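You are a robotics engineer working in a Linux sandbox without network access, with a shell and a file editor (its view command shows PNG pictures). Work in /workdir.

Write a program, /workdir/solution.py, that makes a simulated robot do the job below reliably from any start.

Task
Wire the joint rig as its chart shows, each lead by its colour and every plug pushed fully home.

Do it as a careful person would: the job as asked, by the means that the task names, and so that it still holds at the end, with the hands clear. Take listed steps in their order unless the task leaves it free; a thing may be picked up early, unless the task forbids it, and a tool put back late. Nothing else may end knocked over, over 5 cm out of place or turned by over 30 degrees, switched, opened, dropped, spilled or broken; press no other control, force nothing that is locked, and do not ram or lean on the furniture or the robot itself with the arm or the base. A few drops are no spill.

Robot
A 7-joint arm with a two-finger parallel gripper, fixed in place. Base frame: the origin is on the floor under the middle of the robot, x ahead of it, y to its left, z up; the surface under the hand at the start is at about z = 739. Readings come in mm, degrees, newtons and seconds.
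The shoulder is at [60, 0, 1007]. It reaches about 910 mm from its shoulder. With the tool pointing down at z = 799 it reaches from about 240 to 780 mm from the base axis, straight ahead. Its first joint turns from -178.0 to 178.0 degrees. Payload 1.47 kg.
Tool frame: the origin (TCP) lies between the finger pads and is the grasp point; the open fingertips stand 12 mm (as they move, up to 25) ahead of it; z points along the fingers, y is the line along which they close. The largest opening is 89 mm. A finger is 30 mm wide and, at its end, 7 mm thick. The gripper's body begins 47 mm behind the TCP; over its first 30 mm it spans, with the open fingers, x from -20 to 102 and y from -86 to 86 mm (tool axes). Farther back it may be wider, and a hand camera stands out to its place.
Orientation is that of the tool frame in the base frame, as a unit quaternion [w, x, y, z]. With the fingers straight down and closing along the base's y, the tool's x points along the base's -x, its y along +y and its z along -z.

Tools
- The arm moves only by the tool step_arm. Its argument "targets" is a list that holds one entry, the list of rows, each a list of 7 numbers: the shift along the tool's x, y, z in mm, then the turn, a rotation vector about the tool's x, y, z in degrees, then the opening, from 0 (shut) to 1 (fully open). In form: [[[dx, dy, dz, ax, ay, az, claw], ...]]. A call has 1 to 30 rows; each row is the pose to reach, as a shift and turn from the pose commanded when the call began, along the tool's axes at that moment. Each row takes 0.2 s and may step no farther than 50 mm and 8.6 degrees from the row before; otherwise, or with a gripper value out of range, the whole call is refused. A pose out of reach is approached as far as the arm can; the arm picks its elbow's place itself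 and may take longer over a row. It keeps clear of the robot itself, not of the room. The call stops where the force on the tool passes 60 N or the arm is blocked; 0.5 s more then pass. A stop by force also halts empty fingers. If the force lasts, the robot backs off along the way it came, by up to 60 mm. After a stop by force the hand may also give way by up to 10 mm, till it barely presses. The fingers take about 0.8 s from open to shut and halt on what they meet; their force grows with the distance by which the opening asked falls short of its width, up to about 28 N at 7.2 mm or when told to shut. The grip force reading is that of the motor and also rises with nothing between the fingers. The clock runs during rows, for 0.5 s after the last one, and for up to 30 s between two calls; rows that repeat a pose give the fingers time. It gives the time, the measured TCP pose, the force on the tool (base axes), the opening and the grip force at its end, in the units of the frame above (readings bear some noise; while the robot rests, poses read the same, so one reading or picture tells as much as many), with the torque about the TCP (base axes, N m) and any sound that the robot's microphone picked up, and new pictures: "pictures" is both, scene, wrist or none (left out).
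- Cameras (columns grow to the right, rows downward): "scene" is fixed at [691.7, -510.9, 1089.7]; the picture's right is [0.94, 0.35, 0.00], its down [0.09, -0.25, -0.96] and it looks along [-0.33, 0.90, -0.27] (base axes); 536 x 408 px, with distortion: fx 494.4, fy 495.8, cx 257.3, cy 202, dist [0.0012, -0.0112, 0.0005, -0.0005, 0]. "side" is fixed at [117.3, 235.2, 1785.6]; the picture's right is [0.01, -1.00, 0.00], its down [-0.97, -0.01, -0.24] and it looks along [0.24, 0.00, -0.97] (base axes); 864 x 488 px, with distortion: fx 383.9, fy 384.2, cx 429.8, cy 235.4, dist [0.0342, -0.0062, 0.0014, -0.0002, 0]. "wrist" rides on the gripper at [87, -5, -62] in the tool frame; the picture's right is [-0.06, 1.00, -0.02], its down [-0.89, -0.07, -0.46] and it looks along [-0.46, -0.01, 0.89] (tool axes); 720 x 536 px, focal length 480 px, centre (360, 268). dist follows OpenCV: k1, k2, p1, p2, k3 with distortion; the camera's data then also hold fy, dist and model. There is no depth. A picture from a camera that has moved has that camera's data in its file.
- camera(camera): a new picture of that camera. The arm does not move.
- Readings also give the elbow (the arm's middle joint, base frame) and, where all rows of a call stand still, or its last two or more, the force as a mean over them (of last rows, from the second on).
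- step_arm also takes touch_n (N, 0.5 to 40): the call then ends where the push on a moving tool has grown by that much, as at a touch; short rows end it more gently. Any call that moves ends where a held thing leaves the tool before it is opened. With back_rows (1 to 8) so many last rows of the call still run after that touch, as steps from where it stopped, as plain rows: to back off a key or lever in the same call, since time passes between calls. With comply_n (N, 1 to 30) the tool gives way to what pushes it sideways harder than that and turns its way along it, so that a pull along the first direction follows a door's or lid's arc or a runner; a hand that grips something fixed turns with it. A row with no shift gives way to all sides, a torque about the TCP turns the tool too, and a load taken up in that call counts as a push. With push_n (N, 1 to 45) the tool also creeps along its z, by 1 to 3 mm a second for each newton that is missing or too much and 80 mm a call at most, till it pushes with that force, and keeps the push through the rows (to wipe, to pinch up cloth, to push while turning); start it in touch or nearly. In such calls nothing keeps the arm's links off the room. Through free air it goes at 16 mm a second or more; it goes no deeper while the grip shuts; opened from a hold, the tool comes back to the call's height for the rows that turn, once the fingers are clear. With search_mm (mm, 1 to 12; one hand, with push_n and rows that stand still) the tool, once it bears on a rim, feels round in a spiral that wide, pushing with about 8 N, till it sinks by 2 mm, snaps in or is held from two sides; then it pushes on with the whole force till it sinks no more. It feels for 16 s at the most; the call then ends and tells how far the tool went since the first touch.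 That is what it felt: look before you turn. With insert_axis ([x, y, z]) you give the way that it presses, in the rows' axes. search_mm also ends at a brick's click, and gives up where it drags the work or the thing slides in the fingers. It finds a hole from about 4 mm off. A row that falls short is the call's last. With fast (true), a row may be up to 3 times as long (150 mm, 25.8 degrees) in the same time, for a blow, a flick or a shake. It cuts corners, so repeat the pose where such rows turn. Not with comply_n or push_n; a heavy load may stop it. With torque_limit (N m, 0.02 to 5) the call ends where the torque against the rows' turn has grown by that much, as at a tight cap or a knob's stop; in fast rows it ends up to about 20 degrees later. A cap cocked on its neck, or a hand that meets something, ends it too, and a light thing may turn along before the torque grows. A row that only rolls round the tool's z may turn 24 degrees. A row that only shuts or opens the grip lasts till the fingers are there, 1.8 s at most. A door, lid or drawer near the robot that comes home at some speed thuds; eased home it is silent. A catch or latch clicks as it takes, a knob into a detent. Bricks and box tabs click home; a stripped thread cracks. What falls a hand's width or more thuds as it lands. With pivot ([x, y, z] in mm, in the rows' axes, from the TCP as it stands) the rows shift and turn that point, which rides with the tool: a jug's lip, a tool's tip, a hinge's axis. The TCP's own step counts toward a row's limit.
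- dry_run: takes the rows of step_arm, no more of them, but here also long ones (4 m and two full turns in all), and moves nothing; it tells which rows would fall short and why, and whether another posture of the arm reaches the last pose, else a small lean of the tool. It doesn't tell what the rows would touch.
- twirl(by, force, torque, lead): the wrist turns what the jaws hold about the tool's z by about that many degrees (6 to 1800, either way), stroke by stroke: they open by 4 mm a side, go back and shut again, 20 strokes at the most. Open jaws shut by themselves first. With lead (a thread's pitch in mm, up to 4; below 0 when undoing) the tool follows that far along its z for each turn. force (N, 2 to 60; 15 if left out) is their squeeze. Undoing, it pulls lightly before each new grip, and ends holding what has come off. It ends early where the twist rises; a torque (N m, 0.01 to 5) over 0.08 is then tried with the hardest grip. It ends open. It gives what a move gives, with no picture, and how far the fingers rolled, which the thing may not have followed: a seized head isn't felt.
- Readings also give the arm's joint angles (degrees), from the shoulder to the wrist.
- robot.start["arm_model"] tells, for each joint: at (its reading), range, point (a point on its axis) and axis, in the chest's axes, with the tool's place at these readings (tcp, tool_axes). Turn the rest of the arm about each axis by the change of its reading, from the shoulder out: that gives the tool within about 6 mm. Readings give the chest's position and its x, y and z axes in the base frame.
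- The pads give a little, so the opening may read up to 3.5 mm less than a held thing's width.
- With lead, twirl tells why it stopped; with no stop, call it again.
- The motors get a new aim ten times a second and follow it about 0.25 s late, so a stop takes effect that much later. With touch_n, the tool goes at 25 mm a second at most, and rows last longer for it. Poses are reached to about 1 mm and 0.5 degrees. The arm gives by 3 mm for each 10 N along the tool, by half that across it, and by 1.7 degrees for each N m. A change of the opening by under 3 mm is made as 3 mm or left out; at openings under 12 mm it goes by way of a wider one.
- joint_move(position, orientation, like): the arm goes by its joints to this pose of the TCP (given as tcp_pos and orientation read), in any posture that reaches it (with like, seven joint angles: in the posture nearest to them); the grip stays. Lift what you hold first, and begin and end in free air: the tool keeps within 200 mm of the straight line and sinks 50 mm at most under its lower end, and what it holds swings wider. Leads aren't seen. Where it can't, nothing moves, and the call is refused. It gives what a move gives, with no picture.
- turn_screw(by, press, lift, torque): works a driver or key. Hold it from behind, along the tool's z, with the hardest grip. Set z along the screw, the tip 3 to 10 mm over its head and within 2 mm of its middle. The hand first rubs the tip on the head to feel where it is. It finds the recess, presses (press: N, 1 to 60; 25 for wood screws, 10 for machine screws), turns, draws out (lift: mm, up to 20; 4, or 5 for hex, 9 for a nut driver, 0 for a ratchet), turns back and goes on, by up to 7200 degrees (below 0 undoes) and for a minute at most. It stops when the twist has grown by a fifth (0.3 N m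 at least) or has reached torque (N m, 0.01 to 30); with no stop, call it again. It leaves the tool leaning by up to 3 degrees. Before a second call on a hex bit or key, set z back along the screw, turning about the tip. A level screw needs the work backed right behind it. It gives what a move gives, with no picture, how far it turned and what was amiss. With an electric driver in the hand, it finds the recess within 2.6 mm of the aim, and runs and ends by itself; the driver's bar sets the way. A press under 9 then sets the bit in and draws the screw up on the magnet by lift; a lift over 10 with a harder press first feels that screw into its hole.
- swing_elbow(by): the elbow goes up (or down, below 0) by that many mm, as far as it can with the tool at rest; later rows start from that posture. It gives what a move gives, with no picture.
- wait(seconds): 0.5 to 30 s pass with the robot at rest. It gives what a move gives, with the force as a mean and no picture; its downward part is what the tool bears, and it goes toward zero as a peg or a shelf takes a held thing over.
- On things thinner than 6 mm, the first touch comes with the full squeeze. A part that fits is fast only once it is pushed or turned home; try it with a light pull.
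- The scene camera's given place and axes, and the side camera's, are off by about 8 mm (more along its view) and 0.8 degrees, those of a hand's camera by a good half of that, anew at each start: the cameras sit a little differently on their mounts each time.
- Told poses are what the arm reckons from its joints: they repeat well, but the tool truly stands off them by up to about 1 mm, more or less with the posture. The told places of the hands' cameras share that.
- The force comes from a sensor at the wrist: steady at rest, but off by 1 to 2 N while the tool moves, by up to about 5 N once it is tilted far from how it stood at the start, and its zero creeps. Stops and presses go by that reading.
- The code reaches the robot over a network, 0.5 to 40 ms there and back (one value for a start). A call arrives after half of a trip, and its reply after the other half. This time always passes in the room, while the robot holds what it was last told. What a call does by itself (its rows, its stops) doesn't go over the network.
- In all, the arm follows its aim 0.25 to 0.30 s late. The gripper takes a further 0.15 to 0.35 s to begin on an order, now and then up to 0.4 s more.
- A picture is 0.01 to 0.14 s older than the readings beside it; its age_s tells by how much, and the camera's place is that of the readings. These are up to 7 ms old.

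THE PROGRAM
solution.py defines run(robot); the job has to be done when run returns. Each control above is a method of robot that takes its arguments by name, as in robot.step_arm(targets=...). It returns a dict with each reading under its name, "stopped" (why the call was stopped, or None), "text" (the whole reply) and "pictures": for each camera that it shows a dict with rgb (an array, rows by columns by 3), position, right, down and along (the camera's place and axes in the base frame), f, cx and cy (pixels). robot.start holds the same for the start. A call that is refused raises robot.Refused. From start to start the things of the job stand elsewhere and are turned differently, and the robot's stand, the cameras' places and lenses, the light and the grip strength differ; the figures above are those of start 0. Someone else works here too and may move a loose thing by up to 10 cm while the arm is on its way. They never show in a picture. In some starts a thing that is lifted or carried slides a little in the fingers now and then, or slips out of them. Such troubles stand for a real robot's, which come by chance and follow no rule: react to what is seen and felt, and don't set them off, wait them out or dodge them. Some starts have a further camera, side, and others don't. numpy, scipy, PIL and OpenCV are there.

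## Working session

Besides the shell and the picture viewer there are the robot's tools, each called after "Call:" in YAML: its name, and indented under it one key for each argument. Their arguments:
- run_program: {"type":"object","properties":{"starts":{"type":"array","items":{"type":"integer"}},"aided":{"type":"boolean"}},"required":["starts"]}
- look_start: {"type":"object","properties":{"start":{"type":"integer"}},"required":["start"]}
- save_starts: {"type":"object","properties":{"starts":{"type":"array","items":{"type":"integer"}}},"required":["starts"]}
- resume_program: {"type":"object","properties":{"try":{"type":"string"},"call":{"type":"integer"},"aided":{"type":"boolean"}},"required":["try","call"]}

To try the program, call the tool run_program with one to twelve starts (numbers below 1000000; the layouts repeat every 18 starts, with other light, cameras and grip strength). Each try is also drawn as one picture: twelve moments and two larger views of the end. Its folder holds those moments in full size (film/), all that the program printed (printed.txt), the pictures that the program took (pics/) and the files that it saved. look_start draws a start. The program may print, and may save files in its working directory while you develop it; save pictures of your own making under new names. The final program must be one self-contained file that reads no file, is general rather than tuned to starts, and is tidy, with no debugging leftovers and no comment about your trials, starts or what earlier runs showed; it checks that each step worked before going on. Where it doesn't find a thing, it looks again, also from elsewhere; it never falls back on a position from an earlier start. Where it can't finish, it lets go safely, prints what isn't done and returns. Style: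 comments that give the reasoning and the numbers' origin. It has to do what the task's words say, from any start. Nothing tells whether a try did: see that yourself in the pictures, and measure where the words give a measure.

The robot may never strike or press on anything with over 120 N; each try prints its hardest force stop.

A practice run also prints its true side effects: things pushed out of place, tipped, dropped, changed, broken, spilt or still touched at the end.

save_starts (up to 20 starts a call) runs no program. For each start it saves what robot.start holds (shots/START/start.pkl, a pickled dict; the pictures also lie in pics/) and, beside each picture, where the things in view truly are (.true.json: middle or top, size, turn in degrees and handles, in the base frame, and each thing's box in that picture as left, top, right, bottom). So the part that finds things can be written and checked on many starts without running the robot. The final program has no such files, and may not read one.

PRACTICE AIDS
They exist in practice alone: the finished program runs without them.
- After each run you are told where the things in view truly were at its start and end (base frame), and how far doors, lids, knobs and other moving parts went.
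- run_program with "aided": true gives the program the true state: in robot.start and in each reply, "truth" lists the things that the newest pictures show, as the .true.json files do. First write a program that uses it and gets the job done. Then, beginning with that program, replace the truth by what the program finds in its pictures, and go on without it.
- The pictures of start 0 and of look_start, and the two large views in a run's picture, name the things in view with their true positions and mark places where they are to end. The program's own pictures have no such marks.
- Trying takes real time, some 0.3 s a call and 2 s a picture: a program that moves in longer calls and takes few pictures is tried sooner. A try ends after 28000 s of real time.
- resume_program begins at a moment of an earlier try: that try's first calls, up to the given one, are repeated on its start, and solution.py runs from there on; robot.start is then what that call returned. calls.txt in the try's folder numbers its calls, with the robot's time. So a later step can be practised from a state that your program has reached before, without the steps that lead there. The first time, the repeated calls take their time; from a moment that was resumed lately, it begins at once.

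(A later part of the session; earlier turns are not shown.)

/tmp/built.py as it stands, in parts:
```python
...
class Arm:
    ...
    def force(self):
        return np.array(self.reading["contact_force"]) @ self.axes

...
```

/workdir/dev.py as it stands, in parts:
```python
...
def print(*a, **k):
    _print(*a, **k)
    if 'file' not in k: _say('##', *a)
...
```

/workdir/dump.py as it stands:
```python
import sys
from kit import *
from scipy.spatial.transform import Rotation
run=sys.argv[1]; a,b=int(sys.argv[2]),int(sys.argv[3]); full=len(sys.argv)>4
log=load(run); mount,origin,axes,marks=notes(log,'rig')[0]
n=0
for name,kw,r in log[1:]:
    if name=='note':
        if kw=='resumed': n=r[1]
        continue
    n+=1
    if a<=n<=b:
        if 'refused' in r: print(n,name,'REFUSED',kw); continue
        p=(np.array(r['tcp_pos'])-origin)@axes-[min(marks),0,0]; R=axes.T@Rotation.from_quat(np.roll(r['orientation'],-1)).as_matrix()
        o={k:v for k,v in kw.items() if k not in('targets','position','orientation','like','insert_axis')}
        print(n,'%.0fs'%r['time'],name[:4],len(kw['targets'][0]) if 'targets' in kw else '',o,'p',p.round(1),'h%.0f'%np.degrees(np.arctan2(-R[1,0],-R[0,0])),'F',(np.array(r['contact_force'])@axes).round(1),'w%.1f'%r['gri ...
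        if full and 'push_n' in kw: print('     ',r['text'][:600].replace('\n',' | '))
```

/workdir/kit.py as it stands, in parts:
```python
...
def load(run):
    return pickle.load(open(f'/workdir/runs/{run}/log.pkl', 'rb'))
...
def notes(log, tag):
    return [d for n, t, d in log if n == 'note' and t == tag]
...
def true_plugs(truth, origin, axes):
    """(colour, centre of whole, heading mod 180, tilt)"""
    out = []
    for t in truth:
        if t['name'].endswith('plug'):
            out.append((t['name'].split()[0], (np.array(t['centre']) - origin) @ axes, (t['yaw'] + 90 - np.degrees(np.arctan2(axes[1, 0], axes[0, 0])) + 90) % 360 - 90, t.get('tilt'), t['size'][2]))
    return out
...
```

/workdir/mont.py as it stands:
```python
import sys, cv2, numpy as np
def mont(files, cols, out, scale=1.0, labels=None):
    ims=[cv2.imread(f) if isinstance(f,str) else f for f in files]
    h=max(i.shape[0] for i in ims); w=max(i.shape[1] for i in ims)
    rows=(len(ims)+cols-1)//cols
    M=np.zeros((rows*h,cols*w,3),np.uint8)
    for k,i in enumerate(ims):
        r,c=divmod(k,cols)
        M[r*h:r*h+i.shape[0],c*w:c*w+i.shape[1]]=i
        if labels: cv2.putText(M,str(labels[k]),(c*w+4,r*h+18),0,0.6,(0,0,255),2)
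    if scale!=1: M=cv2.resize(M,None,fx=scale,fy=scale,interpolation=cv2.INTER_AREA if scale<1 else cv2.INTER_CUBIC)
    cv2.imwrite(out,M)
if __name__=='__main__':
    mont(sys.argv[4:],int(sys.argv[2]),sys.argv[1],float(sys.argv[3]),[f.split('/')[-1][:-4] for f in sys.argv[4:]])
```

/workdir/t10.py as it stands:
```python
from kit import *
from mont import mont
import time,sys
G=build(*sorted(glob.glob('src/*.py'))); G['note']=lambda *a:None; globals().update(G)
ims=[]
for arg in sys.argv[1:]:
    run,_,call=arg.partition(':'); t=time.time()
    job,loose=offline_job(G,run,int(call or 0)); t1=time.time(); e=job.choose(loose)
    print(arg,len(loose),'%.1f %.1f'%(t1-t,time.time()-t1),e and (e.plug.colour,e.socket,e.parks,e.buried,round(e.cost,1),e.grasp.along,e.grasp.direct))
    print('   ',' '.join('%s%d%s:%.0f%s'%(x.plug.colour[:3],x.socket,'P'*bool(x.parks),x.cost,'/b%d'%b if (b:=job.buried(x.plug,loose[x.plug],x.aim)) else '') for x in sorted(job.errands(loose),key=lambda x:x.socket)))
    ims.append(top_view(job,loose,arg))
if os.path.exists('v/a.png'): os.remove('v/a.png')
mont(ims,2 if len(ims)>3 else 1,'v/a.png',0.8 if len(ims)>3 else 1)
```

```bash
cd /workdir && cat > fin.py <<'EOF'
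"""fin.py RUN...: true end state per socket (from the truth in the last pictures), snaps, gaps"""
import sys
from kit import *
for run in sys.argv[1:]:
    run=run.replace('runs/','')
    log=load(run); mount,origin,axes,marks=notes(log,'rig')[0]; xs=sorted(marks)
    T={}; snaps=0; first={}; last={}
    for name,kw,r in log[1:]:
        if name=='note':
            if kw=='gap': first.setdefault(r[0],r[1]); last[r[0]]=r[1]
            continue
        snaps+='snap' in str(r.get('heard'))
        for c,at,h,tl,L in true_plugs(r.get('truth') or [],origin,axes):
            k=int(np.argmin(np.abs(np.array(xs)-at[0])))
            if abs(at[2]-40)<5 and at[1]>-25: T[k]=(c,at-[xs[k],0,40],h,tl,L)
    print(run,'snaps',snaps,' '.join('%d:%s/%s%s'%(k,first[k],last[k],'(%.1f)'%(-(T[k][1][1]-T[k][4]/2)-32) if k in T else '') for k in sorted(first)))
EOF
python3 fin.py runs/020_*; grep -vE "survey|hover|took w1[56].[09] dz0|gap" runs/020_start0/trace.txt | cut -c1-150
```

```text
020_start0 snaps 10 0:1.0/1.25(3.4) 1:1.25/1.25(2.3) 2:0.75/1.0(2.7) 3:0.25/0.5(1.4) 5:0.5/0.5(2.2) 6:0.25/0.25(1.4) 7:0.25/0.0(0.7) 8:None/0.75(1.1) 9:-0.5/0.0(0.5) 10:0.75/1.25(0.9)
020_start1 snaps 10 0:0.0/0.0(0.1) 1:1.0/0.75(-0.3) 2:0.25/0.75(0.8) 3:0.25/0.25(-0.2) 5:0.0/0.0(0.1) 6:0.0/0.0(0.4) 7:0.75/0.75(0.2) 8:0.25/0.5(-0.2) 9:-0.75/0.0(-0.5) 10:-0.75/-0.5(-0.9)
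020_start16 snaps 10 0:0.0/-0.25(0.4) 1:0.0/0.0(-0.3) 2:1.25/1.0(1.7) 3:0.25/0.0(-0.2) 5:0.0/0.0(0.1) 6:0.0/0.25(-0.1) 7:0.0/0.25(0.3) 8:1.0/1.25(0.8) 9:0.25/0.5(-0.3) 10:-0.25/0.25(-0.5)
020_start2 snaps 10 0:-0.25/0.0(0.9) 1:0.5/1.0(0.6) 2:0.0/0.0(1.1) 3:0.5/0.75(1.1) 5:0.5/0.75(1.0) 6:0.5/0.25(0.7) 7:0.25/0.25(0.7) 8:1.5/1.5(1.1) 9:0.0/0.25(0.5) 10:0.0/0.25(0.9)
020_start4 snaps 10 0:1.0/1.25(1.9) 1:0.25/0.75(0.3) 2:None/0.5(0.6) 3:1.25/1.0(1.2) 5:18.0/0.0(-0.1) 6:0.25/0.0(-0.6) 7:0.0/0.25(-0.7) 8:1.25/1.0(0.2) 9:-0.5/-0.25(-0.5) 10:-0.5/-0.25(-1.0)
020_start6 snaps 10 0:0.25/1.5(1.3) 1:1.0/1.0(0.2) 2:0.5/0.5(0.7) 3:1.5/1.25(0.8) 5:0.0/-0.25(-0.4) 6:0.25/0.25(-0.1) 7:0.0/0.75(0.2) 8:0.25/0.5(-0.3) 9:-0.25/0.0(-0.1) 10:-0.25/0.0(-0.6)
  27    40s rig shoulder (423.8 -583.8 228.3) yaw 38 scatter 0.61
  39    63s choice yellow (215.9 -67.7 8.0) h129 p-0 s1.77 c0.00 -> 1   total0.0 body38 h129 t8 o27 f1 side-1 cost0.0 direct
  54    98s   touch -9.8
  56   100s   entered True
  65   109s   press 9 (-0.8 -1.7 -0.2) F (-0.1 -17.7 0.1) snap w16.0 
  79   135s choice black (63.8 -193.2 8.0) h42 p-0 s1.73 c0.00 -> 0   total0.0 body38 h42 t8 o27 f1 side-1 cost0.0 direct
  92   168s   touch -9.2
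  94   170s   entered False
  97   174s   touch -9.4
  98   192s   press -4 (-0.7 -3.8 0.7) F (-1.3 -10.7 5.3) None w16.0 
 102   195s   press 4 (-0.3 -1.6 -0.2) F (-0.4 -17.0 0.8) snap w16.0 
 115   219s choice black (179.4 -231.8 8.0) h-24 p-0 s1.65 c0.00 -> 2   total0.5 body38 h-24 t8 o27 f1 side-1 cost0.5 direct
 125   241s   took w16.0 dz3.5
 129   254s   touch -9.4
 131   258s   entered False
 134   262s   touch -9.4
 135   280s   press -4 (0.5 -2.4 2.5) F (-4.2 -7.5 -1.9) None w16.0 
 138   283s   press 3 (-0.4 -1.7 -0.5) F (-0.5 -16.7 -0.3) snap w16.0 
 151   308s choice yellow (263.3 -30.9 8.0) h73 p-0 s1.71 c0.00 -> 3   total4.6 CABLE89 h67 t0 o18 f1 side-1 cost4.6 RELOCATE
 158   321s   took w3.6 dz0.0
 161   331s   set down [ 246. -237.   25.] h90
 164   346s ##    heard thud call 164
 164   346s hooked [-432. -237.  273.] [-0.3 -0.  -0.2]
 175   366s choice yellow (231.8 -115.5 8.0) h105 p-0 s1.72 c0.00 -> 3   total1.5 body38 h105 t8 o27 f1 side-1 cost0.0 direct
 188   395s   touch -8.9
 190   398s   entered True
 199   407s   press 9 (-0.6 -0.6 -0.2) F (-0.7 -18.2 0.1) snap w16.0 
 213   433s choice orange (660.9 -197.2 8.0) h169 p0 s1.76 c0.00 -> 8 PARK  total6.2 body38 h169 t8 o27 f1 side1 cost0.0 RELOCATE
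 224   465s   set down [ 879. -132.   27.] h90
 235   491s choice orange (586.5 -226.1 8.0) h149 p-0 s1.76 c0.00 -> 7 PARK  total6.7 body38 h149 t8 o27 f1 side1 cost0.5 RELOCATE
 245   512s   took w16.0 dz3.8
 248   525s   set down [ 799. -132.   31.] h90
 259   554s choice green (543.5 -107.9 8.0) h136 p-0 s1.67 c0.00 -> 10   total0.0 body38 h136 t8 o27 f1 side1 cost0.0 direct
 268   573s   took w16.3 dz0.0
 272   586s   touch -8.3
 274   589s   entered True
 281   596s   press 7 (-0.4 -2.2 -0.2) F (-0.5 -9.8 -0.3) snap w16.0 
 294   621s choice blue (285.5 -47.6 8.0) h87 p-0 s1.72 c0.00 -> 5   total0.0 body38 h87 t8 o27 f1 side-1 cost0.0 direct
 306   651s   touch -9.1
 308   654s   entered True
 315   661s   press 7 (-0.5 -1.4 -0.3) F (-0.6 -11.0 -0.1) snap w16.0 
 328   687s choice blue (394.6 -39.4 8.0) h98 p-0 s1.72 c0.00 -> 6   total0.0 body38 h98 t8 o27 f1 side1 cost0.0 direct
 341   716s   touch -10.7
 343   719s   entered True
 351   726s   press 8 (0.1 -0.9 -0.0) F (-0.2 -11.3 -0.5) snap w16.0 
 364   750s choice green (459.0 -198.0 8.0) h159 p-0 s1.63 c0.00 -> 9   total0.0 body38 h159 t8 o27 f1 side1 cost0.0 direct
 377   784s   touch -10.5
 379   786s   entered True
 386   793s   press 7 (-0.4 -0.7 -0.3) F (-1.2 -10.3 -0.7) snap w16.0 
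 399   816s choice orange (799.5 -119.5 8.0) h89 p-0 s1.76 c0.00 -> 7   total0.0 body38 h89 t8 o27 f1 side1 cost0.0 direct
 414   857s   touch -9.7
 416   860s   entered True
 425   869s   press 9 (-0.5 -0.6 0.2) F (-0.1 -15.1 -1.7) snap w16.0 
 438   891s choice orange (728.7 -138.0 8.0) h33 p-0 s1.72 c0.02 -> 8   total2.9 body38 h33 t8 o27 f1 side-1 cost2.9 direct
 449   916s ## Trouble with the orange lead: something held the hand back.
 469   954s choice orange (727.4 -138.3 8.0) h27 p-0 s1.67 c0.00 -> 8   total8.3 CABLE169 h24 t0 o18 f1 side-1 cost6.8 RELOCATE
 476   967s ## Trouble with the orange lead: something is under the fingers.
 494  1002s choice orange (726.4 -139.9 8.0) h29 p-0 s1.68 c0.00 -> 8   total10.6 body38 h29 t8 o27 f1 side-1 cost7.6 direct
 503  1022s   took w16.3 dz0.0
 507  1038s   touch -13.8
 509  1040s   entered False
 512  1044s   touch -10.6
 513  1061s   press -4 (-1.0 -4.1 0.3) F (-0.7 -10.4 -0.1) None w16.0 
 516  1064s   press 3 (-1.4 -1.2 -0.9) F (-1.0 -14.0 -2.8) snap w16.0 
 545  1102s ## real 959 s, cpu 61 s, calls 545
```

```bash
cd /workdir && cat > prof.py <<'EOF'
import sys
from kit import *
for run in sys.argv[1:]:
    run=run.replace('runs/','')
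    log=load(run); mount,origin,axes,marks=notes(log,'rig')[0]; calls=[]
    for name,kw,r in log[1:]:
        if name!='note': calls.append(r); continue
        if kw=='choice': k=r[1]
        if kw=='press' and r[0]>0:
            print(run[4:],k,' '.join('%.1f:%.0f%s'%((((np.array(c['tcp_pos'])-origin)@axes)-r[1])[1],-(np.array(c['contact_force'])@axes)[1],'*'*('snap' in str(c.get('heard')))) for c in calls[-r[0]:]))
EOF
python3 prof.py 020_start16 020_start4 020_start2; grep -hE "touch|entered|press -" runs/020_start{1,2,4,6,16}/trace.txt | awk '{printf "%s ", $4} END {print ""}'; grep -h rig runs/020*/trace.txt
```

```text
start16 10 -8.0:5 -6.7:4 -5.8:7 -5.2:10 -5.1:11 -3.2:11 -3.1:14 -2.9:18 -0.5:15*
start16 9 -8.4:5 -7.3:5 -6.9:10 -6.8:11 -6.4:14 -6.3:17 -6.1:20 -5.0:21 -4.9:25 -4.8:26 -4.6:30 -3.5:31 -2.8:32 -2.0:35 -1.9:36 -1.0:37*
start16 7 -9.5:2 -7.9:4 -6.8:6 -6.1:10 -5.7:12 -5.3:13 -3.2:14 -0.4:10*
start16 8 -9.1:3 -7.5:3 -6.3:6 -6.2:8 -5.5:10 -4.0:11 -1.5:10*
start16 2 -6.5:3 -6.3:7 -5.9:8 -5.5:12 -4.8:14 -4.4:17 -3.7:19 -1.3:17*
start16 0 -7.2:3 -7.1:6 -6.8:8 -6.2:10 -5.7:12 -5.0:15 -4.5:17 -4.1:20 -4.0:21 -0.2:17*
start16 6 -10.5:7 -10.0:9 -9.4:12 -7.6:12 -7.3:16 -7.2:19 -7.1:21 -7.1:25 -7.0:28 -6.6:30 -6.5:35 -6.6:36 -6.6:37 -6.4:38 -6.2:36 -6.1:37 -5.9:37 -5.4:3 -5.4:7
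start16 6 -5.0:5 -5.0:9 -5.0:12 -4.8:14 -4.7:18 -4.8:20 0.0:15*
start16 5 -9.8:4 -8.6:5 -6.4:5 -5.7:8 -5.1:11 -4.4:11 -4.2:17 -2.1:14 0.2:12*
start16 3 -9.2:5 -8.2:7 -6.9:7 -6.2:10 -5.7:11 -5.0:13 -4.5:16 -4.1:19 -1.7:17 0.0:18*
start16 1 -9.6:9 -8.9:11 -6.3:8 -6.4:12 -6.2:17 -5.8:19 -5.5:19 -5.3:23 -4.9:26 -4.9:27 -4.2:30 -4.1:32 -3.8:35 -3.7:37 -3.7:37 -3.8:38 -3.8:38 -3.8:37 -3.7:1
start16 1 -4.0:5 -3.9:7 -3.8:11 -3.7:12 -3.6:16 -3.6:18 -3.5:23 -3.4:25 0.6:22*
start4 1 -10.6:3 -9.5:5 -6.9:3 -6.0:6 -5.4:9 -4.4:10 -2.3:9 -0.7:9*
start4 3 -9.7:5 -8.9:8 -6.4:7 -5.8:10 -5.3:11 -4.6:15 -4.1:18 -3.6:19 -0.8:17*
start4 5 -16.1:6 -14.2:4 -12.7:8 -12.6:10 -11.1:13 -11.0:17 -9.1:16 -6.7:13*
start4 0 -7.6:4 -6.4:7 -6.1:9 -5.4:11 -4.8:14 -4.4:14 -4.2:19 -3.5:21 -0.9:17*
start4 10 -9.3:4 -7.1:4 -6.1:6 -5.2:9 -4.3:11 -4.2:16 -4.0:17 -1.7:14 0.6:15*
start4 9 -7.6:3 -6.3:4 -5.6:8 -4.9:9 -4.3:10 -2.4:11 0.0:9*
start4 7 -9.2:6 -6.5:5 -6.0:8 -5.5:11 -5.1:13 -4.3:16 -3.7:19 -0.0:13*
start4 8 -8.1:4 -6.3:4 -5.5:6 -4.7:9 -3.8:12 -0.4:9*
start4 2 -7.1:6 -6.8:11 -6.7:15 -6.4:16 -6.2:20 -6.0:22 -5.5:25 -5.1:28 -4.8:31 -4.1:34 -4.3:37 -3.8:40 -2.4:39 -2.4:42 -2.4:41 -2.4:44 -2.4:45 -2.4:44 -2.2:3
start4 2 -2.2:6 -2.0:9 -2.0:13 -2.2:14 -2.1:20 0.4:18*
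start4 6 -9.0:4 -7.0:4 -6.1:7 -5.6:9 -4.5:12 -4.4:15 -2.3:12 0.3:13*
start2 5 -6.2:4 -5.8:6 -4.6:6 -3.0:9 -1.2:9*
start2 3 -4.8:4 -4.5:6 -2.4:6 -0.9:6*
start2 0 -3.8:2 -3.1:4 -2.1:5 -0.9:6*
start2 2 -4.7:3 -4.2:6 -2.6:5 -1.0:7*
start2 9 -10.3:2 -7.9:2 -6.9:2 -6.3:6 -5.0:8 -3.1:8 -1.3:8*
start2 7 -4.7:2 -4.7:5 -3.0:7 -1.8:7 -0.5:9*
start2 8 -5.5:3 -4.0:6 -3.1:4 -1.3:6*
start2 1 -5.7:3 -3.9:4 -2.4:6 -1.4:6*
-8.2 True -9.1 False -7.6 -4 -8.3 True -7.5 -8.9 True -11.2 True -8.1 True -8.2 True -9.6 True -9.5 True -6.1 -4.8 -13.1 False -11.3 -4 -3.8 -4.7 -13.4 False -4.2 -4 -11.4 True -4.7 -5.5 -5.7 -11.5 True -9.2 True -16.6 True -7.7 -10.3 True -7.8 -9.1 True -10.3 True -7.3 True -8.2 True -3.6 -4.3 -4.9 -5.3 -4.5 -4.6 -3.9 -4.4 -12.9 False -4.4 -4 -5.1 -8.2 True -8.3 True -9.4 True -9.0 True -6.6 -7.2 -11.7 True True -10.5 True -9.1 True -10.0 True True 
  27    40s rig shoulder (423.8 -583.8 228.3) yaw 38 scatter 0.61
  24    38s rig shoulder (455.4 -598.9 222.3) yaw 39 scatter 0.38
  27    43s rig shoulder (386.8 -548.2 228.3) yaw 44 scatter 0.35
  26    37s rig shoulder (483.7 -567.2 232.0) yaw 41 scatter 0.40
  27    40s rig shoulder (420.2 -651.6 220.5) yaw 44 scatter 0.37
  25    38s rig shoulder (494.0 -606.1 224.3) yaw 5 scatter 0.41
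```

```bash
cd /workdir && for s in 4 1 6 16 2; do echo == $s; grep -vE "survey|hover|took w1[56].[0-9] dz[01]|gap|touch|entered|press|rig|PARK|real|set down \[ (79|87)" runs/020_start$s/trace.txt | grep -vE "total[01]\.. body.*direct" | cut -c1-150; done
```

```text
== 4
 186   333s choice black (166.1 -172.9 8.0) h67 p-0 s1.57 c0.00 -> 2   total3.3 body38 h67 t8 o22 f1 side-1 cost3.3 direct
 195   351s ## Trouble with the black lead: something is under the fingers.
 228   432s ##    heard thud call 228
 402   780s choice black (192.6 -165.0 8.0) h46 p-0 s1.59 c0.00 -> 2   total5.6 CABLE69 h49 t0 o18 f1 side-1 cost4.1 RELOCATE
 408   793s ## Trouble with the black lead: something is under the fingers.
 426   827s choice black (202.0 -174.1 8.0) h2 p-0 s1.59 c0.00 -> 2   total5.4 body38 h2 t8 o27 f1 side-1 cost2.4 direct
 485   920s choice blue (323.6 -28.4 8.0) h75 p-0 s1.62 c0.00 -> 6   total5.8 CABLE79 h57 t0 o18 f1 side-1 cost4.2 RELOCATE
 492   932s   took w3.2 dz1.0
 496   944s   set down [ 418. -165.   26.] h90
 507   973s choice blue (437.9 -103.6 8.0) h19 p-0 s1.71 c0.00 -> 6   total3.0 body38 h19 t8 o27 f1 side-1 cost0.0 direct
== 1
 297   592s choice yellow (241.8 -76.1 8.0) h118 p-0 s1.75 c0.00 -> 3   total5.7 CABLE119 h130 t0 o18 f1 side-1 cost5.7 RELOCATE
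 307   609s   took w4.1 dz1.2
 310   616s   set down [ 246. -201.   26.] h105
 324   648s choice blue (220.1 -128.4 8.0) h119 p-0 s1.70 c0.00 -> 5  BURIED129 total9.3 CABLE204 h191 t0 o18 f1 side1 cost5.0 RELOCATE
 331   665s   took w3.2 dz1.1
 332   672s   drawn out [0. 0. 0.]
 334   677s   set down [ 518. -117.   26.] h180
 381   778s choice yellow (273.9 -167.0 8.0) h164 p-0 s1.75 c0.00 -> 1   total4.5 body38 h164 t8 o27 f1 side1 cost3.0 RELOCATE
 392   813s   set down [ 102. -132.   27.] h120
 404   841s choice yellow (93.5 -128.4 8.0) h143 p-0 s1.70 c0.00 -> 1   total3.0 body38 h143 t8 o27 f1 side-1 cost0.0 direct
 444   914s choice yellow (349.0 -19.1 8.0) h49 p-0 s1.57 c0.00 -> 3  BURIED164 total9.6 CABLE199 h49 t0 o18 f1 side-1 cost4.1 RELOCATE
 452   930s   took w3.5 dz1.2
 453   936s   drawn out [ 27.  33. -41.]
 454   942s   SHORT (0.0 0.0 0.0) (0.0 0.0 0.0) [ 68.5  28.9   4.2  96.1  -2.   55.6 -70.6]
 456   944s   set down [  78. -117.   26.] h15
== 6
  37    61s ## REFUSED 37 joint_move it found no way there; nothing moved
  74   136s ## REFUSED 74 joint_move it found no way there; nothing moved
 174   354s ## REFUSED 174 joint_move it found no way there; nothing moved
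 213   433s ## REFUSED 213 joint_move it found no way there; nothing moved
 330   676s ## REFUSED 330 joint_move it found no way there; nothing moved
 338   692s choice blue (228.6 -228.6 8.0) h171 p-0 s1.73 c0.00 -> 5  BURIED129 total8.8 CABLE184 h174 t0 o18 f1 side1 cost4.5 RELOCATE
 345   709s   took w3.9 dz0.0
 346   715s   drawn out [-16.   4. -14.]
 348   721s   SHORT (0.0 0.0 0.0) (0.0 0.0 0.0) [ 14.6   4.2  -2.3 131.3  -0.2  45.  142.9]
 349   722s   set down [ 470. -201.   25.] h135
 352   735s hooked [ -14. -200.  155.] [-1.9  3.2 -3.3]
 400   833s ## REFUSED 400 joint_move it found no way there; nothing moved
 439   905s ## REFUSED 439 joint_move it found no way there; nothing moved
 485   995s choice black (162.3 -156.4 8.0) h13 p-0 s1.63 c0.00 -> 2  BURIED79 total6.6 CABLE114 h34 t0 o18 f1 side-1 cost4.0 RELOCATE
 493  1012s   took w3.9 dz0.9
 494  1017s   drawn out [0. 0. 0.]
 496  1024s   set down [ 134. -237.   26.] h75
 509  1057s ## REFUSED 509 joint_move it found no way there; nothing moved
 515  1069s choice black (169.4 -177.2 8.0) h12 p-0 s1.60 c0.00 -> 2  BURIED69 total7.8 CABLE104 h39 t0 o18 f1 side-1 cost4.0 RELOCATE
 522  1084s   took w3.6 dz0.0
 523  1089s   drawn out [0. 0. 0.]
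 525  1096s   set down [ 170. -237.   25.] h90
 539  1129s ## REFUSED 539 joint_move it found no way there; nothing moved
 546  1140s choice black (159.2 -208.2 8.0) h24 p-0 s1.61 c0.12 -> 2   total4.4 body38 h24 t8 o27 f1 side-1 cost1.4 direct
== 16
 254   501s choice blue (279.8 -108.3 8.0) h91 p-0 s1.75 c0.00 -> 6  BURIED159 total11.0 CABLE194 h268 t17 o18 f-1 side1 cost5.7 RELOCATE
 261   519s   took w2.7 dz0.8
 262   525s   drawn out [0. 0. 0.]
 264   533s   set down [ 372. -242.   29.] h75
 347   692s choice blue (293.7 -112.4 8.0) h134 p-0 s1.73 c0.00 -> 6   total2.2 body38 h134 t8 o27 f1 side1 cost0.7 direct
 356   716s   took w15.9 dz2.2
 445   856s choice yellow (280.0 -59.3 8.0) h125 p-0 s1.73 c0.00 -> 1   total4.1 CABLE69 h107 t0 o18 f1 side-1 cost4.1 RELOCATE
 455   878s   took w3.3 dz1.0
 458   892s   set down [  88. -141.   26.] h90
== 2
 367   756s choice yellow (148.2 -39.9 8.0) h92 p-0 s1.73 c0.00 -> 1  BURIED129 total8.6 CABLE174 h116 t0 o18 f1 side-1 cost4.2 RELOCATE
 374   770s   took w3.5 dz1.0
 375   776s   drawn out [ -7.  16. -16.]
 377   783s   set down [ 196. -165.   26.] h150
```

```bash
cd /workdir && python3 dump.py 020_start0 157 168 | cut -c1-170; python3 dump.py 020_start4 192 231 | cut -c1-150; sed -n '/ 195 /,/ 260 /p' runs/020_start4/trace.txt | cut -c1-150 | head -14
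```

```text
157 320s step 15 {'touch_n': 3} p [243.1 -85.9  25. ] h67 F [-1.  -0.6 -0.2] w17.7  
158 321s step 1 {} p [243.1 -86.   25. ] h68 F [-1.  -0.5 -0.3] w3.6  
159 324s step 8 {'touch_n': 5.0} p [242.9 -86.   57.7] h67 F [-0.7 -0.3 -0.7] w3.6  
160 330s step 28 {'touch_n': 5.0} p [ 246.7 -217.1   57.2] h90 F [-0.8 -0.2 -0.6] w3.6  
161 331s step 4 {'touch_n': 5.0} p [ 246.3 -217.1   70. ] h90 F [-0.9 -0.3 -0.7] w3.6  
162 334s step 14 {'touch_n': 3} p [ 245.9 -236.7   25.8] h90 F [-0.8 -0.2 -0.2] w3.6  
163 336s step 1 {} p [ 246.5 -236.7   25.4] h90 F [-0.7 -0.2  0. ] w17.7  
164 346s step 30 {'touch_n': 5.0} p [ 247.2 -236.9  273.3] h90 F [-1.  -0.3 -0.2] w17.7 thud stopped in row 28: the force on the tool changed b
165 349s step 8 {'touch_n': 5.0} p [ 226.9 -239.3  251.1] h90 F [-0.7 -0.4 -0.2] w17.7  
166 350s step 1 {} p [ 226.9 -239.2  251.1] h90 F [-0.8 -0.4 -0.3] w44.8  
167 353s step 11 {'touch_n': 5.0} p [ 227.  -239.6  299.7] h90 F [-0.8 -0.4 -0.6] w44.8  
168 355s join  {} p [  10.8 -227.   340.4] h90 F [-0.6 -0.8 -0.4] w44.8  
192 345s step 1 {'pictures': 'wrist'} p [ 161.9 -183.4   96.7] h67 F [ 0.1 -0.3 -0.4] w45.2  
193 347s step 2 {} p [ 162.6 -183.6   81.8] h68 F [ 0.6 -0.3 -0.4] w27.2  
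194 350s step 15 {'touch_n': 3} p [ 162.3 -183.3   39.5] h68 F [ 0.3 -0.4  0.1] w27.2  stopped in row 13: the force on the tool changed b
195 351s step 2 {} p [ 162.2 -183.3   40.8] h69 F [ 0.4 -0.3 -0.6] w27.2  
196 352s step 1 {} p [ 162.2 -183.3   40.8] h69 F [ 0.4 -0.3 -0.7] w30.0  
197 364s step 30 {'touch_n': 5.0} p [ 163.5 -183.7  300.5] h69 F [ 0.4 -0.2 -0.8] w30.5  
198 366s join  {} p [ 36.6 -87.2 200. ] h90 F [ 0.6 -0.3 -0.5] w30.5  
199 367s step 1 {'pictures': 'wrist'} p [ 36.6 -87.2 200. ] h90 F [ 0.8 -0.3 -0.4] w88.8  
200 368s join  {} p [163.   -3.9 199.2] h90 F [ 0.9 -0.6 -0.5] w88.8  
201 369s step 1 {'pictures': 'wrist'} p [162.6  -4.6 199.9] h90 F [ 0.6 -0.5 -0.6] w88.8  
202 370s join  {} p [192.7 -29.3 200.7] h90 F [ 0.6 -0.5 -0.7] w88.8  
203 371s step 1 {'pictures': 'wrist'} p [192.3 -29.2 200.2] h90 F [ 0.6 -0.3 -0.8] w88.8  
204 372s join  {} p [132.  -29.8 199.9] h90 F [ 0.4 -0.1 -0.5] w88.8  
205 373s step 1 {'pictures': 'wrist'} p [132.2 -29.7 199.7] h90 F [ 0.9 -0.3 -0.6] w88.8  
206 374s join  {} p [ -11.8 -231.4  339.7] h90 F [ 0.5 -0.9 -0.8] w88.8  
207 375s step 1 {'pictures': 'wrist'} p [ -11.4 -230.4  340.2] h90 F [ 0.8 -0.3 -0.5] w88.8  
208 377s join  {} p [ 228.9 -230.   339.8] h90 F [ 0.7 -0.3 -0.8] w88.8  
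209 379s step 1 {'pictures': 'wrist'} p [ 229.9 -230.4  339.9] h90 F [ 0.6 -0.3 -0.6] w88.8  
210 381s join  {} p [ 432.2 -214.2  339.8] h72 F [ 0.6 -0.6 -0.7] w88.8  
211 382s step 1 {'pictures': 'wrist'} p [ 433.2 -214.6  339.8] h72 F [ 0.6 -0.4 -0.4] w88.8  
212 384s join  {} p [ 636.5 -177.6  340.8] h48 F [ 1.1 -0.3 -0.3] w88.8  
213 384s step 1 {'pictures': 'wrist'} p [ 635.6 -177.1  339.9] h48 F [ 0.6 -0.4 -0.4] w88.8  
214 394s join  {} p [ 839.8 -149.2  200.8] h90 F [ 0.4 -0.3 -0.3] w88.8  
215 396s step 1 {'pictures': 'wrist'} p [ 839.6 -149.6  200.2] h90 F [ 0.3 -0.1 -0.3] w44.8  
216 397s join  {} p [ 739.4 -150.8  200.6] h90 F [ 0.2 -0.2 -0.2] w44.8  
217 398s step 5 {} p [ 740.1 -150.3   96.3] h91 F [ 0.3 -0.3 -0.2] w44.8  
218 399s step 1 {'pictures': 'wrist'} p [ 740.2 -150.3   96.7] h91 F [ 0.2 -0.5 -0.2] w44.8  
219 401s step 2 {} p [ 740.2 -150.6   82.5] h90 F [ 0.3 -0.4 -0.2] w26.8  
220 405s step 15 {'touch_n': 3} p [ 740.4 -150.7   27. ] h90 F [ 0.3 -0.1  0.2] w26.8  stopped in row 15: the force on the tool changed b
221 406s step 2 {} p [ 740.1 -151.1   27.7] h90 F [ 0.3 -0.3 -0.4] w26.8  
222 407s step 1 {} p [ 740.1 -151.1   27.7] h90 F [ 0.4 -0.3 -0.2] w16.0  
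223 409s step 8 {'touch_n': 5.0} p [ 740.  -151.    59.3] h90 F [ 0.4 -0.4 -0.7] w16.0  
224 415s step 29 {'touch_n': 5.0} p [ 877.6 -130.3   59.5] h90 F [ 0.2 -0.2 -0.5] w16.0  
225 417s step 4 {'touch_n': 5.0} p [ 877.9 -129.9   46.5] h90 F [ 0.3 -0.3 -0.4] w16.0  
226 418s step 6 {'touch_n': 3} p [ 877.4 -132.4   27.8] h90 F [ 0.1 -0.5  0.1] w16.0  
227 420s step 1 {} p [ 877.4 -132.4   27.8] h90 F [ 0.1 -0.3 -0.1] w26.0  
228 432s step 30 {'touch_n': 5.0} p [ 876.5 -134.4  299. ] h90 F [ 0.4 -0.1 -0.3] w26.0 thud 
229 434s join  {} p [ 710.5 -230.3  340.5] h90 F [ 0.8 -0.3 -0.3] w26.0  
230 436s step 1 {'pictures': 'wrist'} p [ 710.8 -230.5  339.7] h90 F [ 0.7 -0.1 -0.3] w88.8  
231 438s join  {} p [ 490.2 -233.7  340.2] h99 F [ 0.7 -0.4 -0.3] w88.8  
 195   351s ## Trouble with the black lead: something is under the fingers.
 199   367s gap 0 1.0
 201   369s gap 2 None
 203   371s gap 2 None
 205   373s gap 2 None
 213   384s survey 6 of 6 log 258
 213   384s choice orange (739.7 -139.1 8.0) h91 p-0 s1.75 c0.00 -> 8 PARK  total5.4 body38 h91 t8 o27 f1 side1 cost0.0 RELOCATE
 218   399s   hover orange (740.1 -139.2 8.0) h90 p-0 s1.76 c0.00 body38 h90 t8 o27 f1 side1 cost0.0 RELOCATE
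 222   407s   took w16.0 dz0.4
 225   417s   set down [ 878. -132.   28.] h90
 228   432s ##    heard thud call 228
 236   445s survey 6 of 6 log 286
 236   445s choice orange (654.2 -149.5 8.0) h114 p-0 s1.75 c0.01 -> 7 PARK  total5.4 body38 h114 t8 o27 f1 side1 cost0.0 RELOCATE
 242   458s   hover orange (654.7 -149.6 8.0) h113 p-0 s1.75 c0.02 body38 h113 t8 o27 f1 side1 cost0.3 RELOCATE
```

```bash
cd /workdir && python3 t10.py 020_start4:205 020_start4:230 020_start0:145 020_start0:168 >/dev/null; python3 - <<'EOF'
from kit import *
for run,c in (('020_start4',228),('020_start0',164)):
    n=0
    for name,kw,r in load(run)[1:]:
        if name!='note':
            n+=1
            if n==c: print(r['text'][:900])
EOF
ls runs/020_start4/film
```

```text
time: 431.9
tcp_pos: [748.9, 33.1, 1045.5]
orientation: [0.067, -0.374, 0.925, 0.026]
contact_force: [0.2, -0.4, -0.3]
wrist_torque: [0.05, 0.04, 0.0]
gripper_width: 26.0
grasp_force: 0.0
joint angles: [-0.7, 54.4, 6.0, 23.7, 0.5, 95.8, 138.6]
elbow: [328.9, 1.9, 1135.0]
joints allow a turn about the tool's z of: [0.0, 0.0]
chest position: [0.0, 0.1, 1007.0]
chest axes: [[1.0, 0.0, 0.0], [0.0, 1.0, 0.0], [0.0, 0.0, 1.0]]
heard: thud
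time: 346.5
tcp_pos: [222.9, 353.7, 1011.9]
orientation: [0.002, -0.326, 0.945, 0.005]
contact_force: [-0.8, 0.6, -0.2]
wrist_torque: [-0.09, -0.13, 0.01]
gripper_width: 17.7
grasp_force: 0.0
joint angles: [56.5, -17.5, 7.6, 127.3, 2.6, 69.6, -155.2]
elbow: [32.9, -27.9, 1302.0]
joints allow a turn about the tool's z of: [350.0, -20.0]
chest position: [0.0, 0.1, 1006.9]
chest axes: [[1.0, 0.0, 0.0], [0.0, 1.0, 0.0], [0.0, 0.0, 1.0]]
heard: thud
stopped in row 28: the force on the tool changed by as much as was asked; the commanded pose now lies on the row's line, as far along as the tool got
00_0s.png
01_35s.png
02_73s.png
03_109s.png
04_154s.png
05_219s.png
06_338s.png
07_489s.png
08_644s.png
09_755s.png
10_901s.png
11_1045s.png
```

View /workdir/v/a.png

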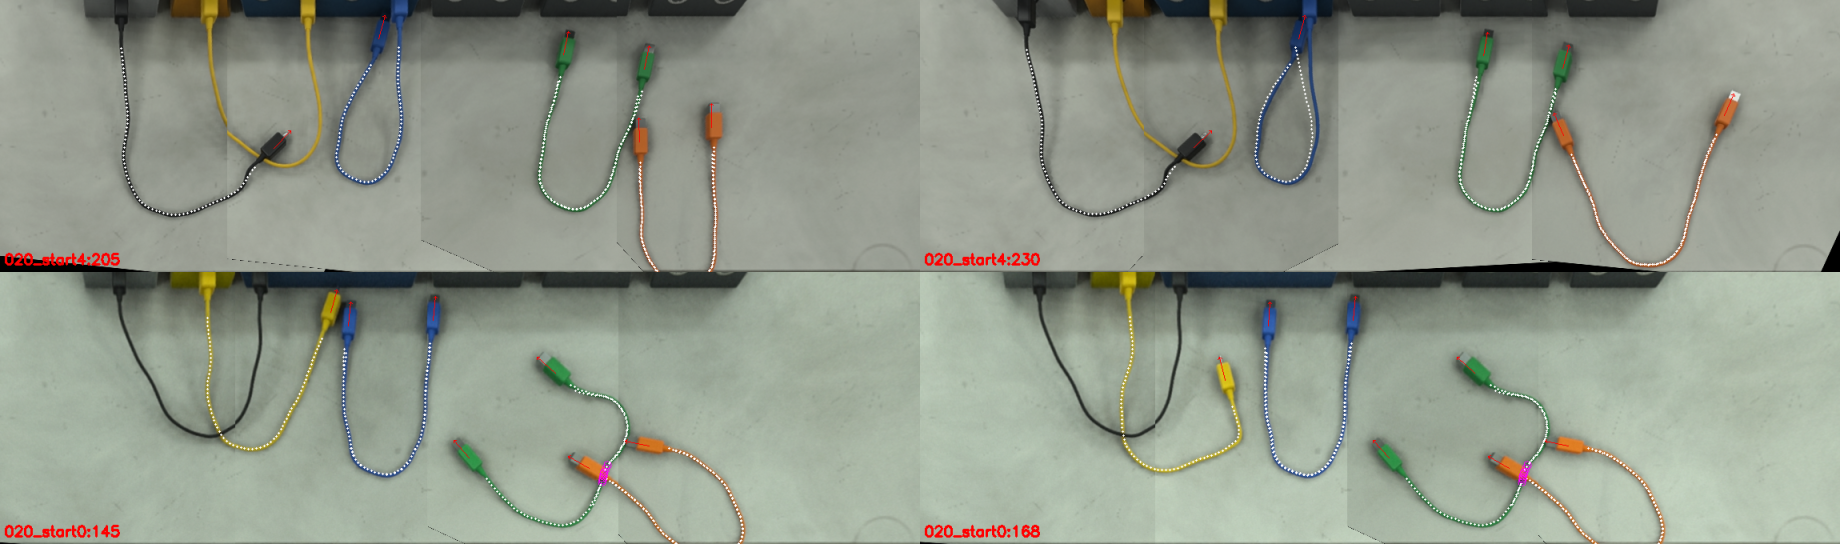

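```bash
cd /workdir && python3 - <<'EOF'
from kit import *
log=[l for l in load('020_start6')[1:] if l[0]!='note']
for c in (37,74,174,213,330,400):
    print(c, np.round(log[c-2][2]['joint angles']), log[c-2][2]['tcp_pos'],'->', np.round(log[c-1][1]['like']), np.round(log[c-1][1]['position']), '| next', np.round(log[c][1].get('like',0)), np.round(log[c][1].get('position',0)))
EOF
python3 dump.py 020_start0 444 451 | cut -c1-150;  python3 dump.py 020_start0 474 477 | cut -c1-150; python3 t10.py 020_start0:430 020_start4:180 020_start4:400 020_start1:290 020_start1:320 020_start1:375 020_start1:440 020_start1:465 020_start6:480 020_start6:512 | grep -v "^ "
```

```text
37 [ 108.   41. -124.  110.   25.  111.  124.] [367.9, 60.5, 1082.9] -> [ 128.   51. -139.  125.   31.   97.  165.] [ 361.   81. 1083.] | next [ 89.  19. -96.  98.  18. 122.  60.] [ 372.   67. 1083.]
74 [ 110.   30. -109.  101.   20.  118.   96.] [354.8, 133.1, 1082.9] -> [ 128.   51. -139.  125.   31.   97.  165.] [ 361.   81. 1083.] | next [ 91.  11. -83.  96.  14. 121.  39.] [ 362.  122. 1083.]
174 [ 106.   42. -123.  110.   26.  112.  124.] [368.5, 60.7, 1083.3] -> [ 128.   51. -139.  125.   31.   97.  165.] [ 361.   81. 1083.] | next [ 88.  20. -96.  98.  18. 122.  60.] [ 373.   67. 1083.]
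213 [ 108.   40. -124.  110.   25.  111.  125.] [367.7, 60.4, 1083.5] -> [ 128.   51. -139.  125.   31.   97.  165.] [ 361.   81. 1083.] | next [ 89.  19. -96.  98.  18. 122.  61.] [ 372.   67. 1083.]
330 [ 106.   42. -123.  110.   26.  112.  124.] [368.4, 60.3, 1083.4] -> [ 128.   51. -139.  125.   31.   97.  165.] [ 361.   81. 1083.] | next [ 88.  20. -96.  98.  18. 122.  60.] [ 373.   67. 1083.]
400 [ 110.   29. -109.  101.   20.  118.   96.] [354.9, 132.6, 1083.3] -> [ 128.   51. -139.  125.   31.   97.  165.] [ 361.   81. 1083.] | next [ 91.  10. -82.  96.  14. 121.  39.] [ 363.  121. 1083.]
444 907s step 1 {'pictures': 'wrist'} p [ 719.2 -144.9   97.9] h33 F [-0.6 -0.7 -0.4] w44.8  
445 910s step 2 {} p [ 718.4 -145.5   82.9] h32 F [-0.2 -0.7 -0.9] w26.8  
446 913s step 15 {'touch_n': 3} p [ 718.  -145.4   27.4] h32 F [-0.4 -0.2 -0.2] w26.8  
447 914s step 1 {} p [ 719.  -145.3   28.1] h32 F [-1.   0.2  1.1] w16.0  
448 915s step 13 {'touch_n': 5.0} p [ 718.8 -146.4   30.1] h32 F [-0.6 -2.6  3.8] w16.0  stopped in row 2: the force on the tool changed by
449 916s step 2 {'touch_n': 10.0} p [ 718.8 -145.8   29.9] h32 F [-0.3 -4.5  7.9] w16.0  
450 917s step 2 {'touch_n': 3} p [ 718.8 -145.8   29.9] h32 F [-0.3 -4.5  7.8] w16.0  
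451 918s step 2 {} p [ 718.7 -145.1   29.9] h32 F [ 0.1 -3.5  6.1] w16.0  
474 963s step 2 {} p [ 597.9 -191.8   79.9] h24 F [-0.5 -1.3 -0.9] w18.1  
475 966s step 15 {'touch_n': 3} p [ 597.9 -191.8   28.8] h24 F [-0.7 -1.1  0.6] w18.1  stopped in row 15: the force on the tool changed b
476 967s step 2 {} p [ 597.9 -191.8   28.9] h24 F [-0.6 -0.9  0. ] w18.1  
477 969s step 1 {} p [ 597.9 -191.8   28.9] h24 F [-0.4 -1.  -0.4] w27.9  
020_start0:430 1 1.6 0.4 ('orange', 8, np.False_, np.float64(0.0), np.float64(2.9), np.float64(38.0), True)
020_start4:180 6 2.0 0.8 ('black', 2, np.False_, np.float64(0.0), np.float64(3.3), np.float64(38.0), True)
020_start4:400 2 1.5 0.9 ('black', 2, np.False_, np.float64(0.0), np.float64(4.1), np.float64(69.0), np.False_)
020_start1:290 4 2.1 0.8 ('yellow', 3, np.False_, np.float64(0.0), np.float64(5.7), np.float64(119.0), np.False_)
020_start1:320 4 2.1 0.6 ('blue', 5, np.False_, np.float64(129.0), np.float64(9.3), np.float64(204.0), np.False_)
020_start1:375 3 2.1 0.6 ('yellow', 1, np.False_, np.float64(0.0), np.float64(3.0), np.float64(38.0), False)
020_start1:440 2 1.8 0.7 ('yellow', 3, np.False_, np.float64(164.0), np.float64(9.6), np.float64(199.0), np.False_)
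020_start1:465 2 1.8 1.0 ('blue', 5, np.False_, np.float64(0.0), np.float64(0.0), np.float64(38.0), True)
020_start6:480 1 2.7 0.6 ('black', 2, np.False_, np.float64(79.0), np.float64(6.6), np.float64(114.0), np.False_)
020_start6:512 1 1.8 0.6 ('black', 2, np.False_, np.float64(69.0), np.float64(6.3), np.float64(104.0), np.False_)
```

View /workdir/v/a.png

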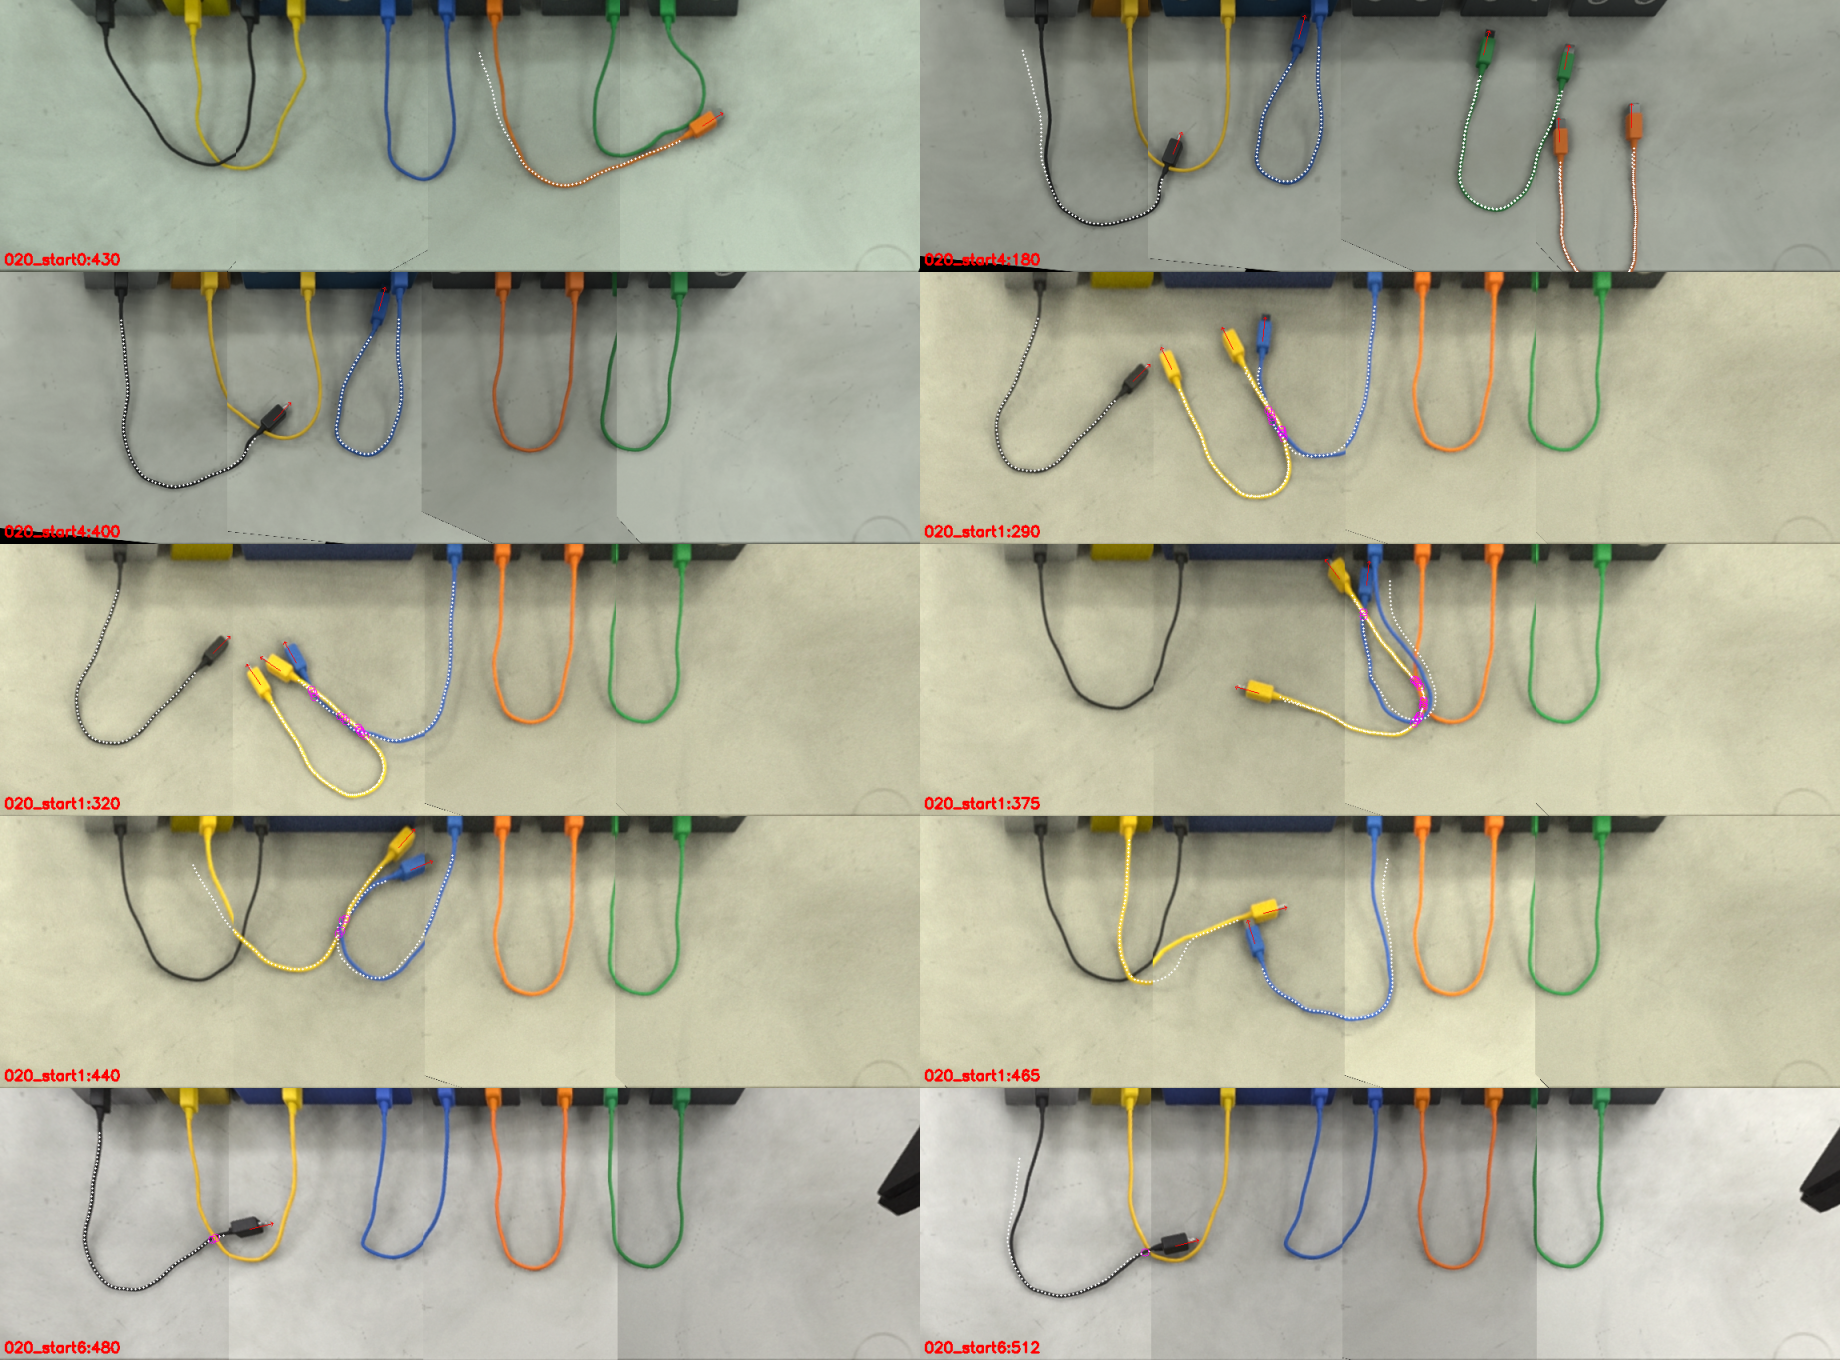

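```bash
cd /workdir && python3 - <<'EOF'
from kit import *
ok=[];bad=[]
for run in sorted(glob.glob('runs/01[47]_*')+glob.glob('runs/020_*')):
    for n,kw,r in load(run[5:])[1:]:
        if n=='joint_move':
            if 'refused' in r: bad.append(tuple(np.round(kw['like'])))
            else: ok.append(np.r_[kw['like'],r['joint angles'],r['elbow']])
ok=np.array(ok)
print(*set(map(lambda b:str(np.array(b)),bad)),sep='\n')
print(len(ok)); print(ok.min(0).round()); print(ok.max(0).round())
u=np.unique((ok[ok[:,0]>115]/4).round()*4,axis=0); print(u[::max(1,len(u)//15)])
print('far from like', (np.abs(ok[:,:7]-ok[:,7:14]).max(1)>30).sum())
EOF
```

```text
[ 121.   35.  -25.   85.   -3.   43. -138.]
[ 125.   30.  -28.   93.   -3.   41. -137.]
[ 118.   40.  -23.   76.   -2.   47. -138.]
[135.  40. -97. 121.  46.  64. 152.]
[ 128.   51. -139.  125.   31.   97.  165.]
1965
[-124.  -39. -125.   29.  -55.   25. -167. -118.  -39. -124.   26.  -53.   25. -168.  -35. -233. 1102.]
[ 129.   60.  157.  153.   45.  122.  167.  128.   61.  153.  153.   45.  123.  168.  310.  277. 1305.]
[[ 116.    8.  -76.  124.   12.   40.  168.  116.    8.  -76.  124.   12.   36.  168.   88.   60. 1296.]
 [ 116.   28.  -24.   96.   -4.   36. -144.  112.   28.  -20.   96.   -8.   36. -144.   12.  168. 1248.]
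 [ 120.    8.  -92.  104.   12.   76.  164.  120.   12.  -92.  104.   16.   76.  164.   80.   76. 1296.]
 [ 120.   12.  -84.  120.   16.   48.  168.  120.   12.  -80.  120.   16.   52.  168.   72.   88. 1292.]
 [ 120.   16.  -20.  108.   -4.   44. -140.  116.   16.  -16.  108.   -8.   48. -140.   24.  116. 1280.]
 [ 120.   36. -124.  112.   24.  108.  132.  116.   40. -124.  112.   24.  112.  128.   24.  172. 1248.]
 [ 120.   40. -124.  112.   24.  108.  132.  116.   40. -124.  112.   24.  112.  128.   24.  176. 1244.]
 [ 124.   20. -124.  136.   24.   52.  168.  120.   24. -124.  136.   24.   52.  164.   52.  100. 1288.]
 [ 124.   24.  -24.  100.   -8.   40. -132.  120.   24.  -20.  100.  -12.   40. -132.   -4.  148. 1256.]
 [ 128.   12.  -96.  116.   12.   80.  160.  128.   12.  -96.  116.   12.   80.  160.   64.   76. 1296.]
 [ 128.   20.  -84.  120.   24.   52.  168.  128.   20.  -84.  120.   24.   52.  168.   36.  116. 1280.]]
far from like 3
```

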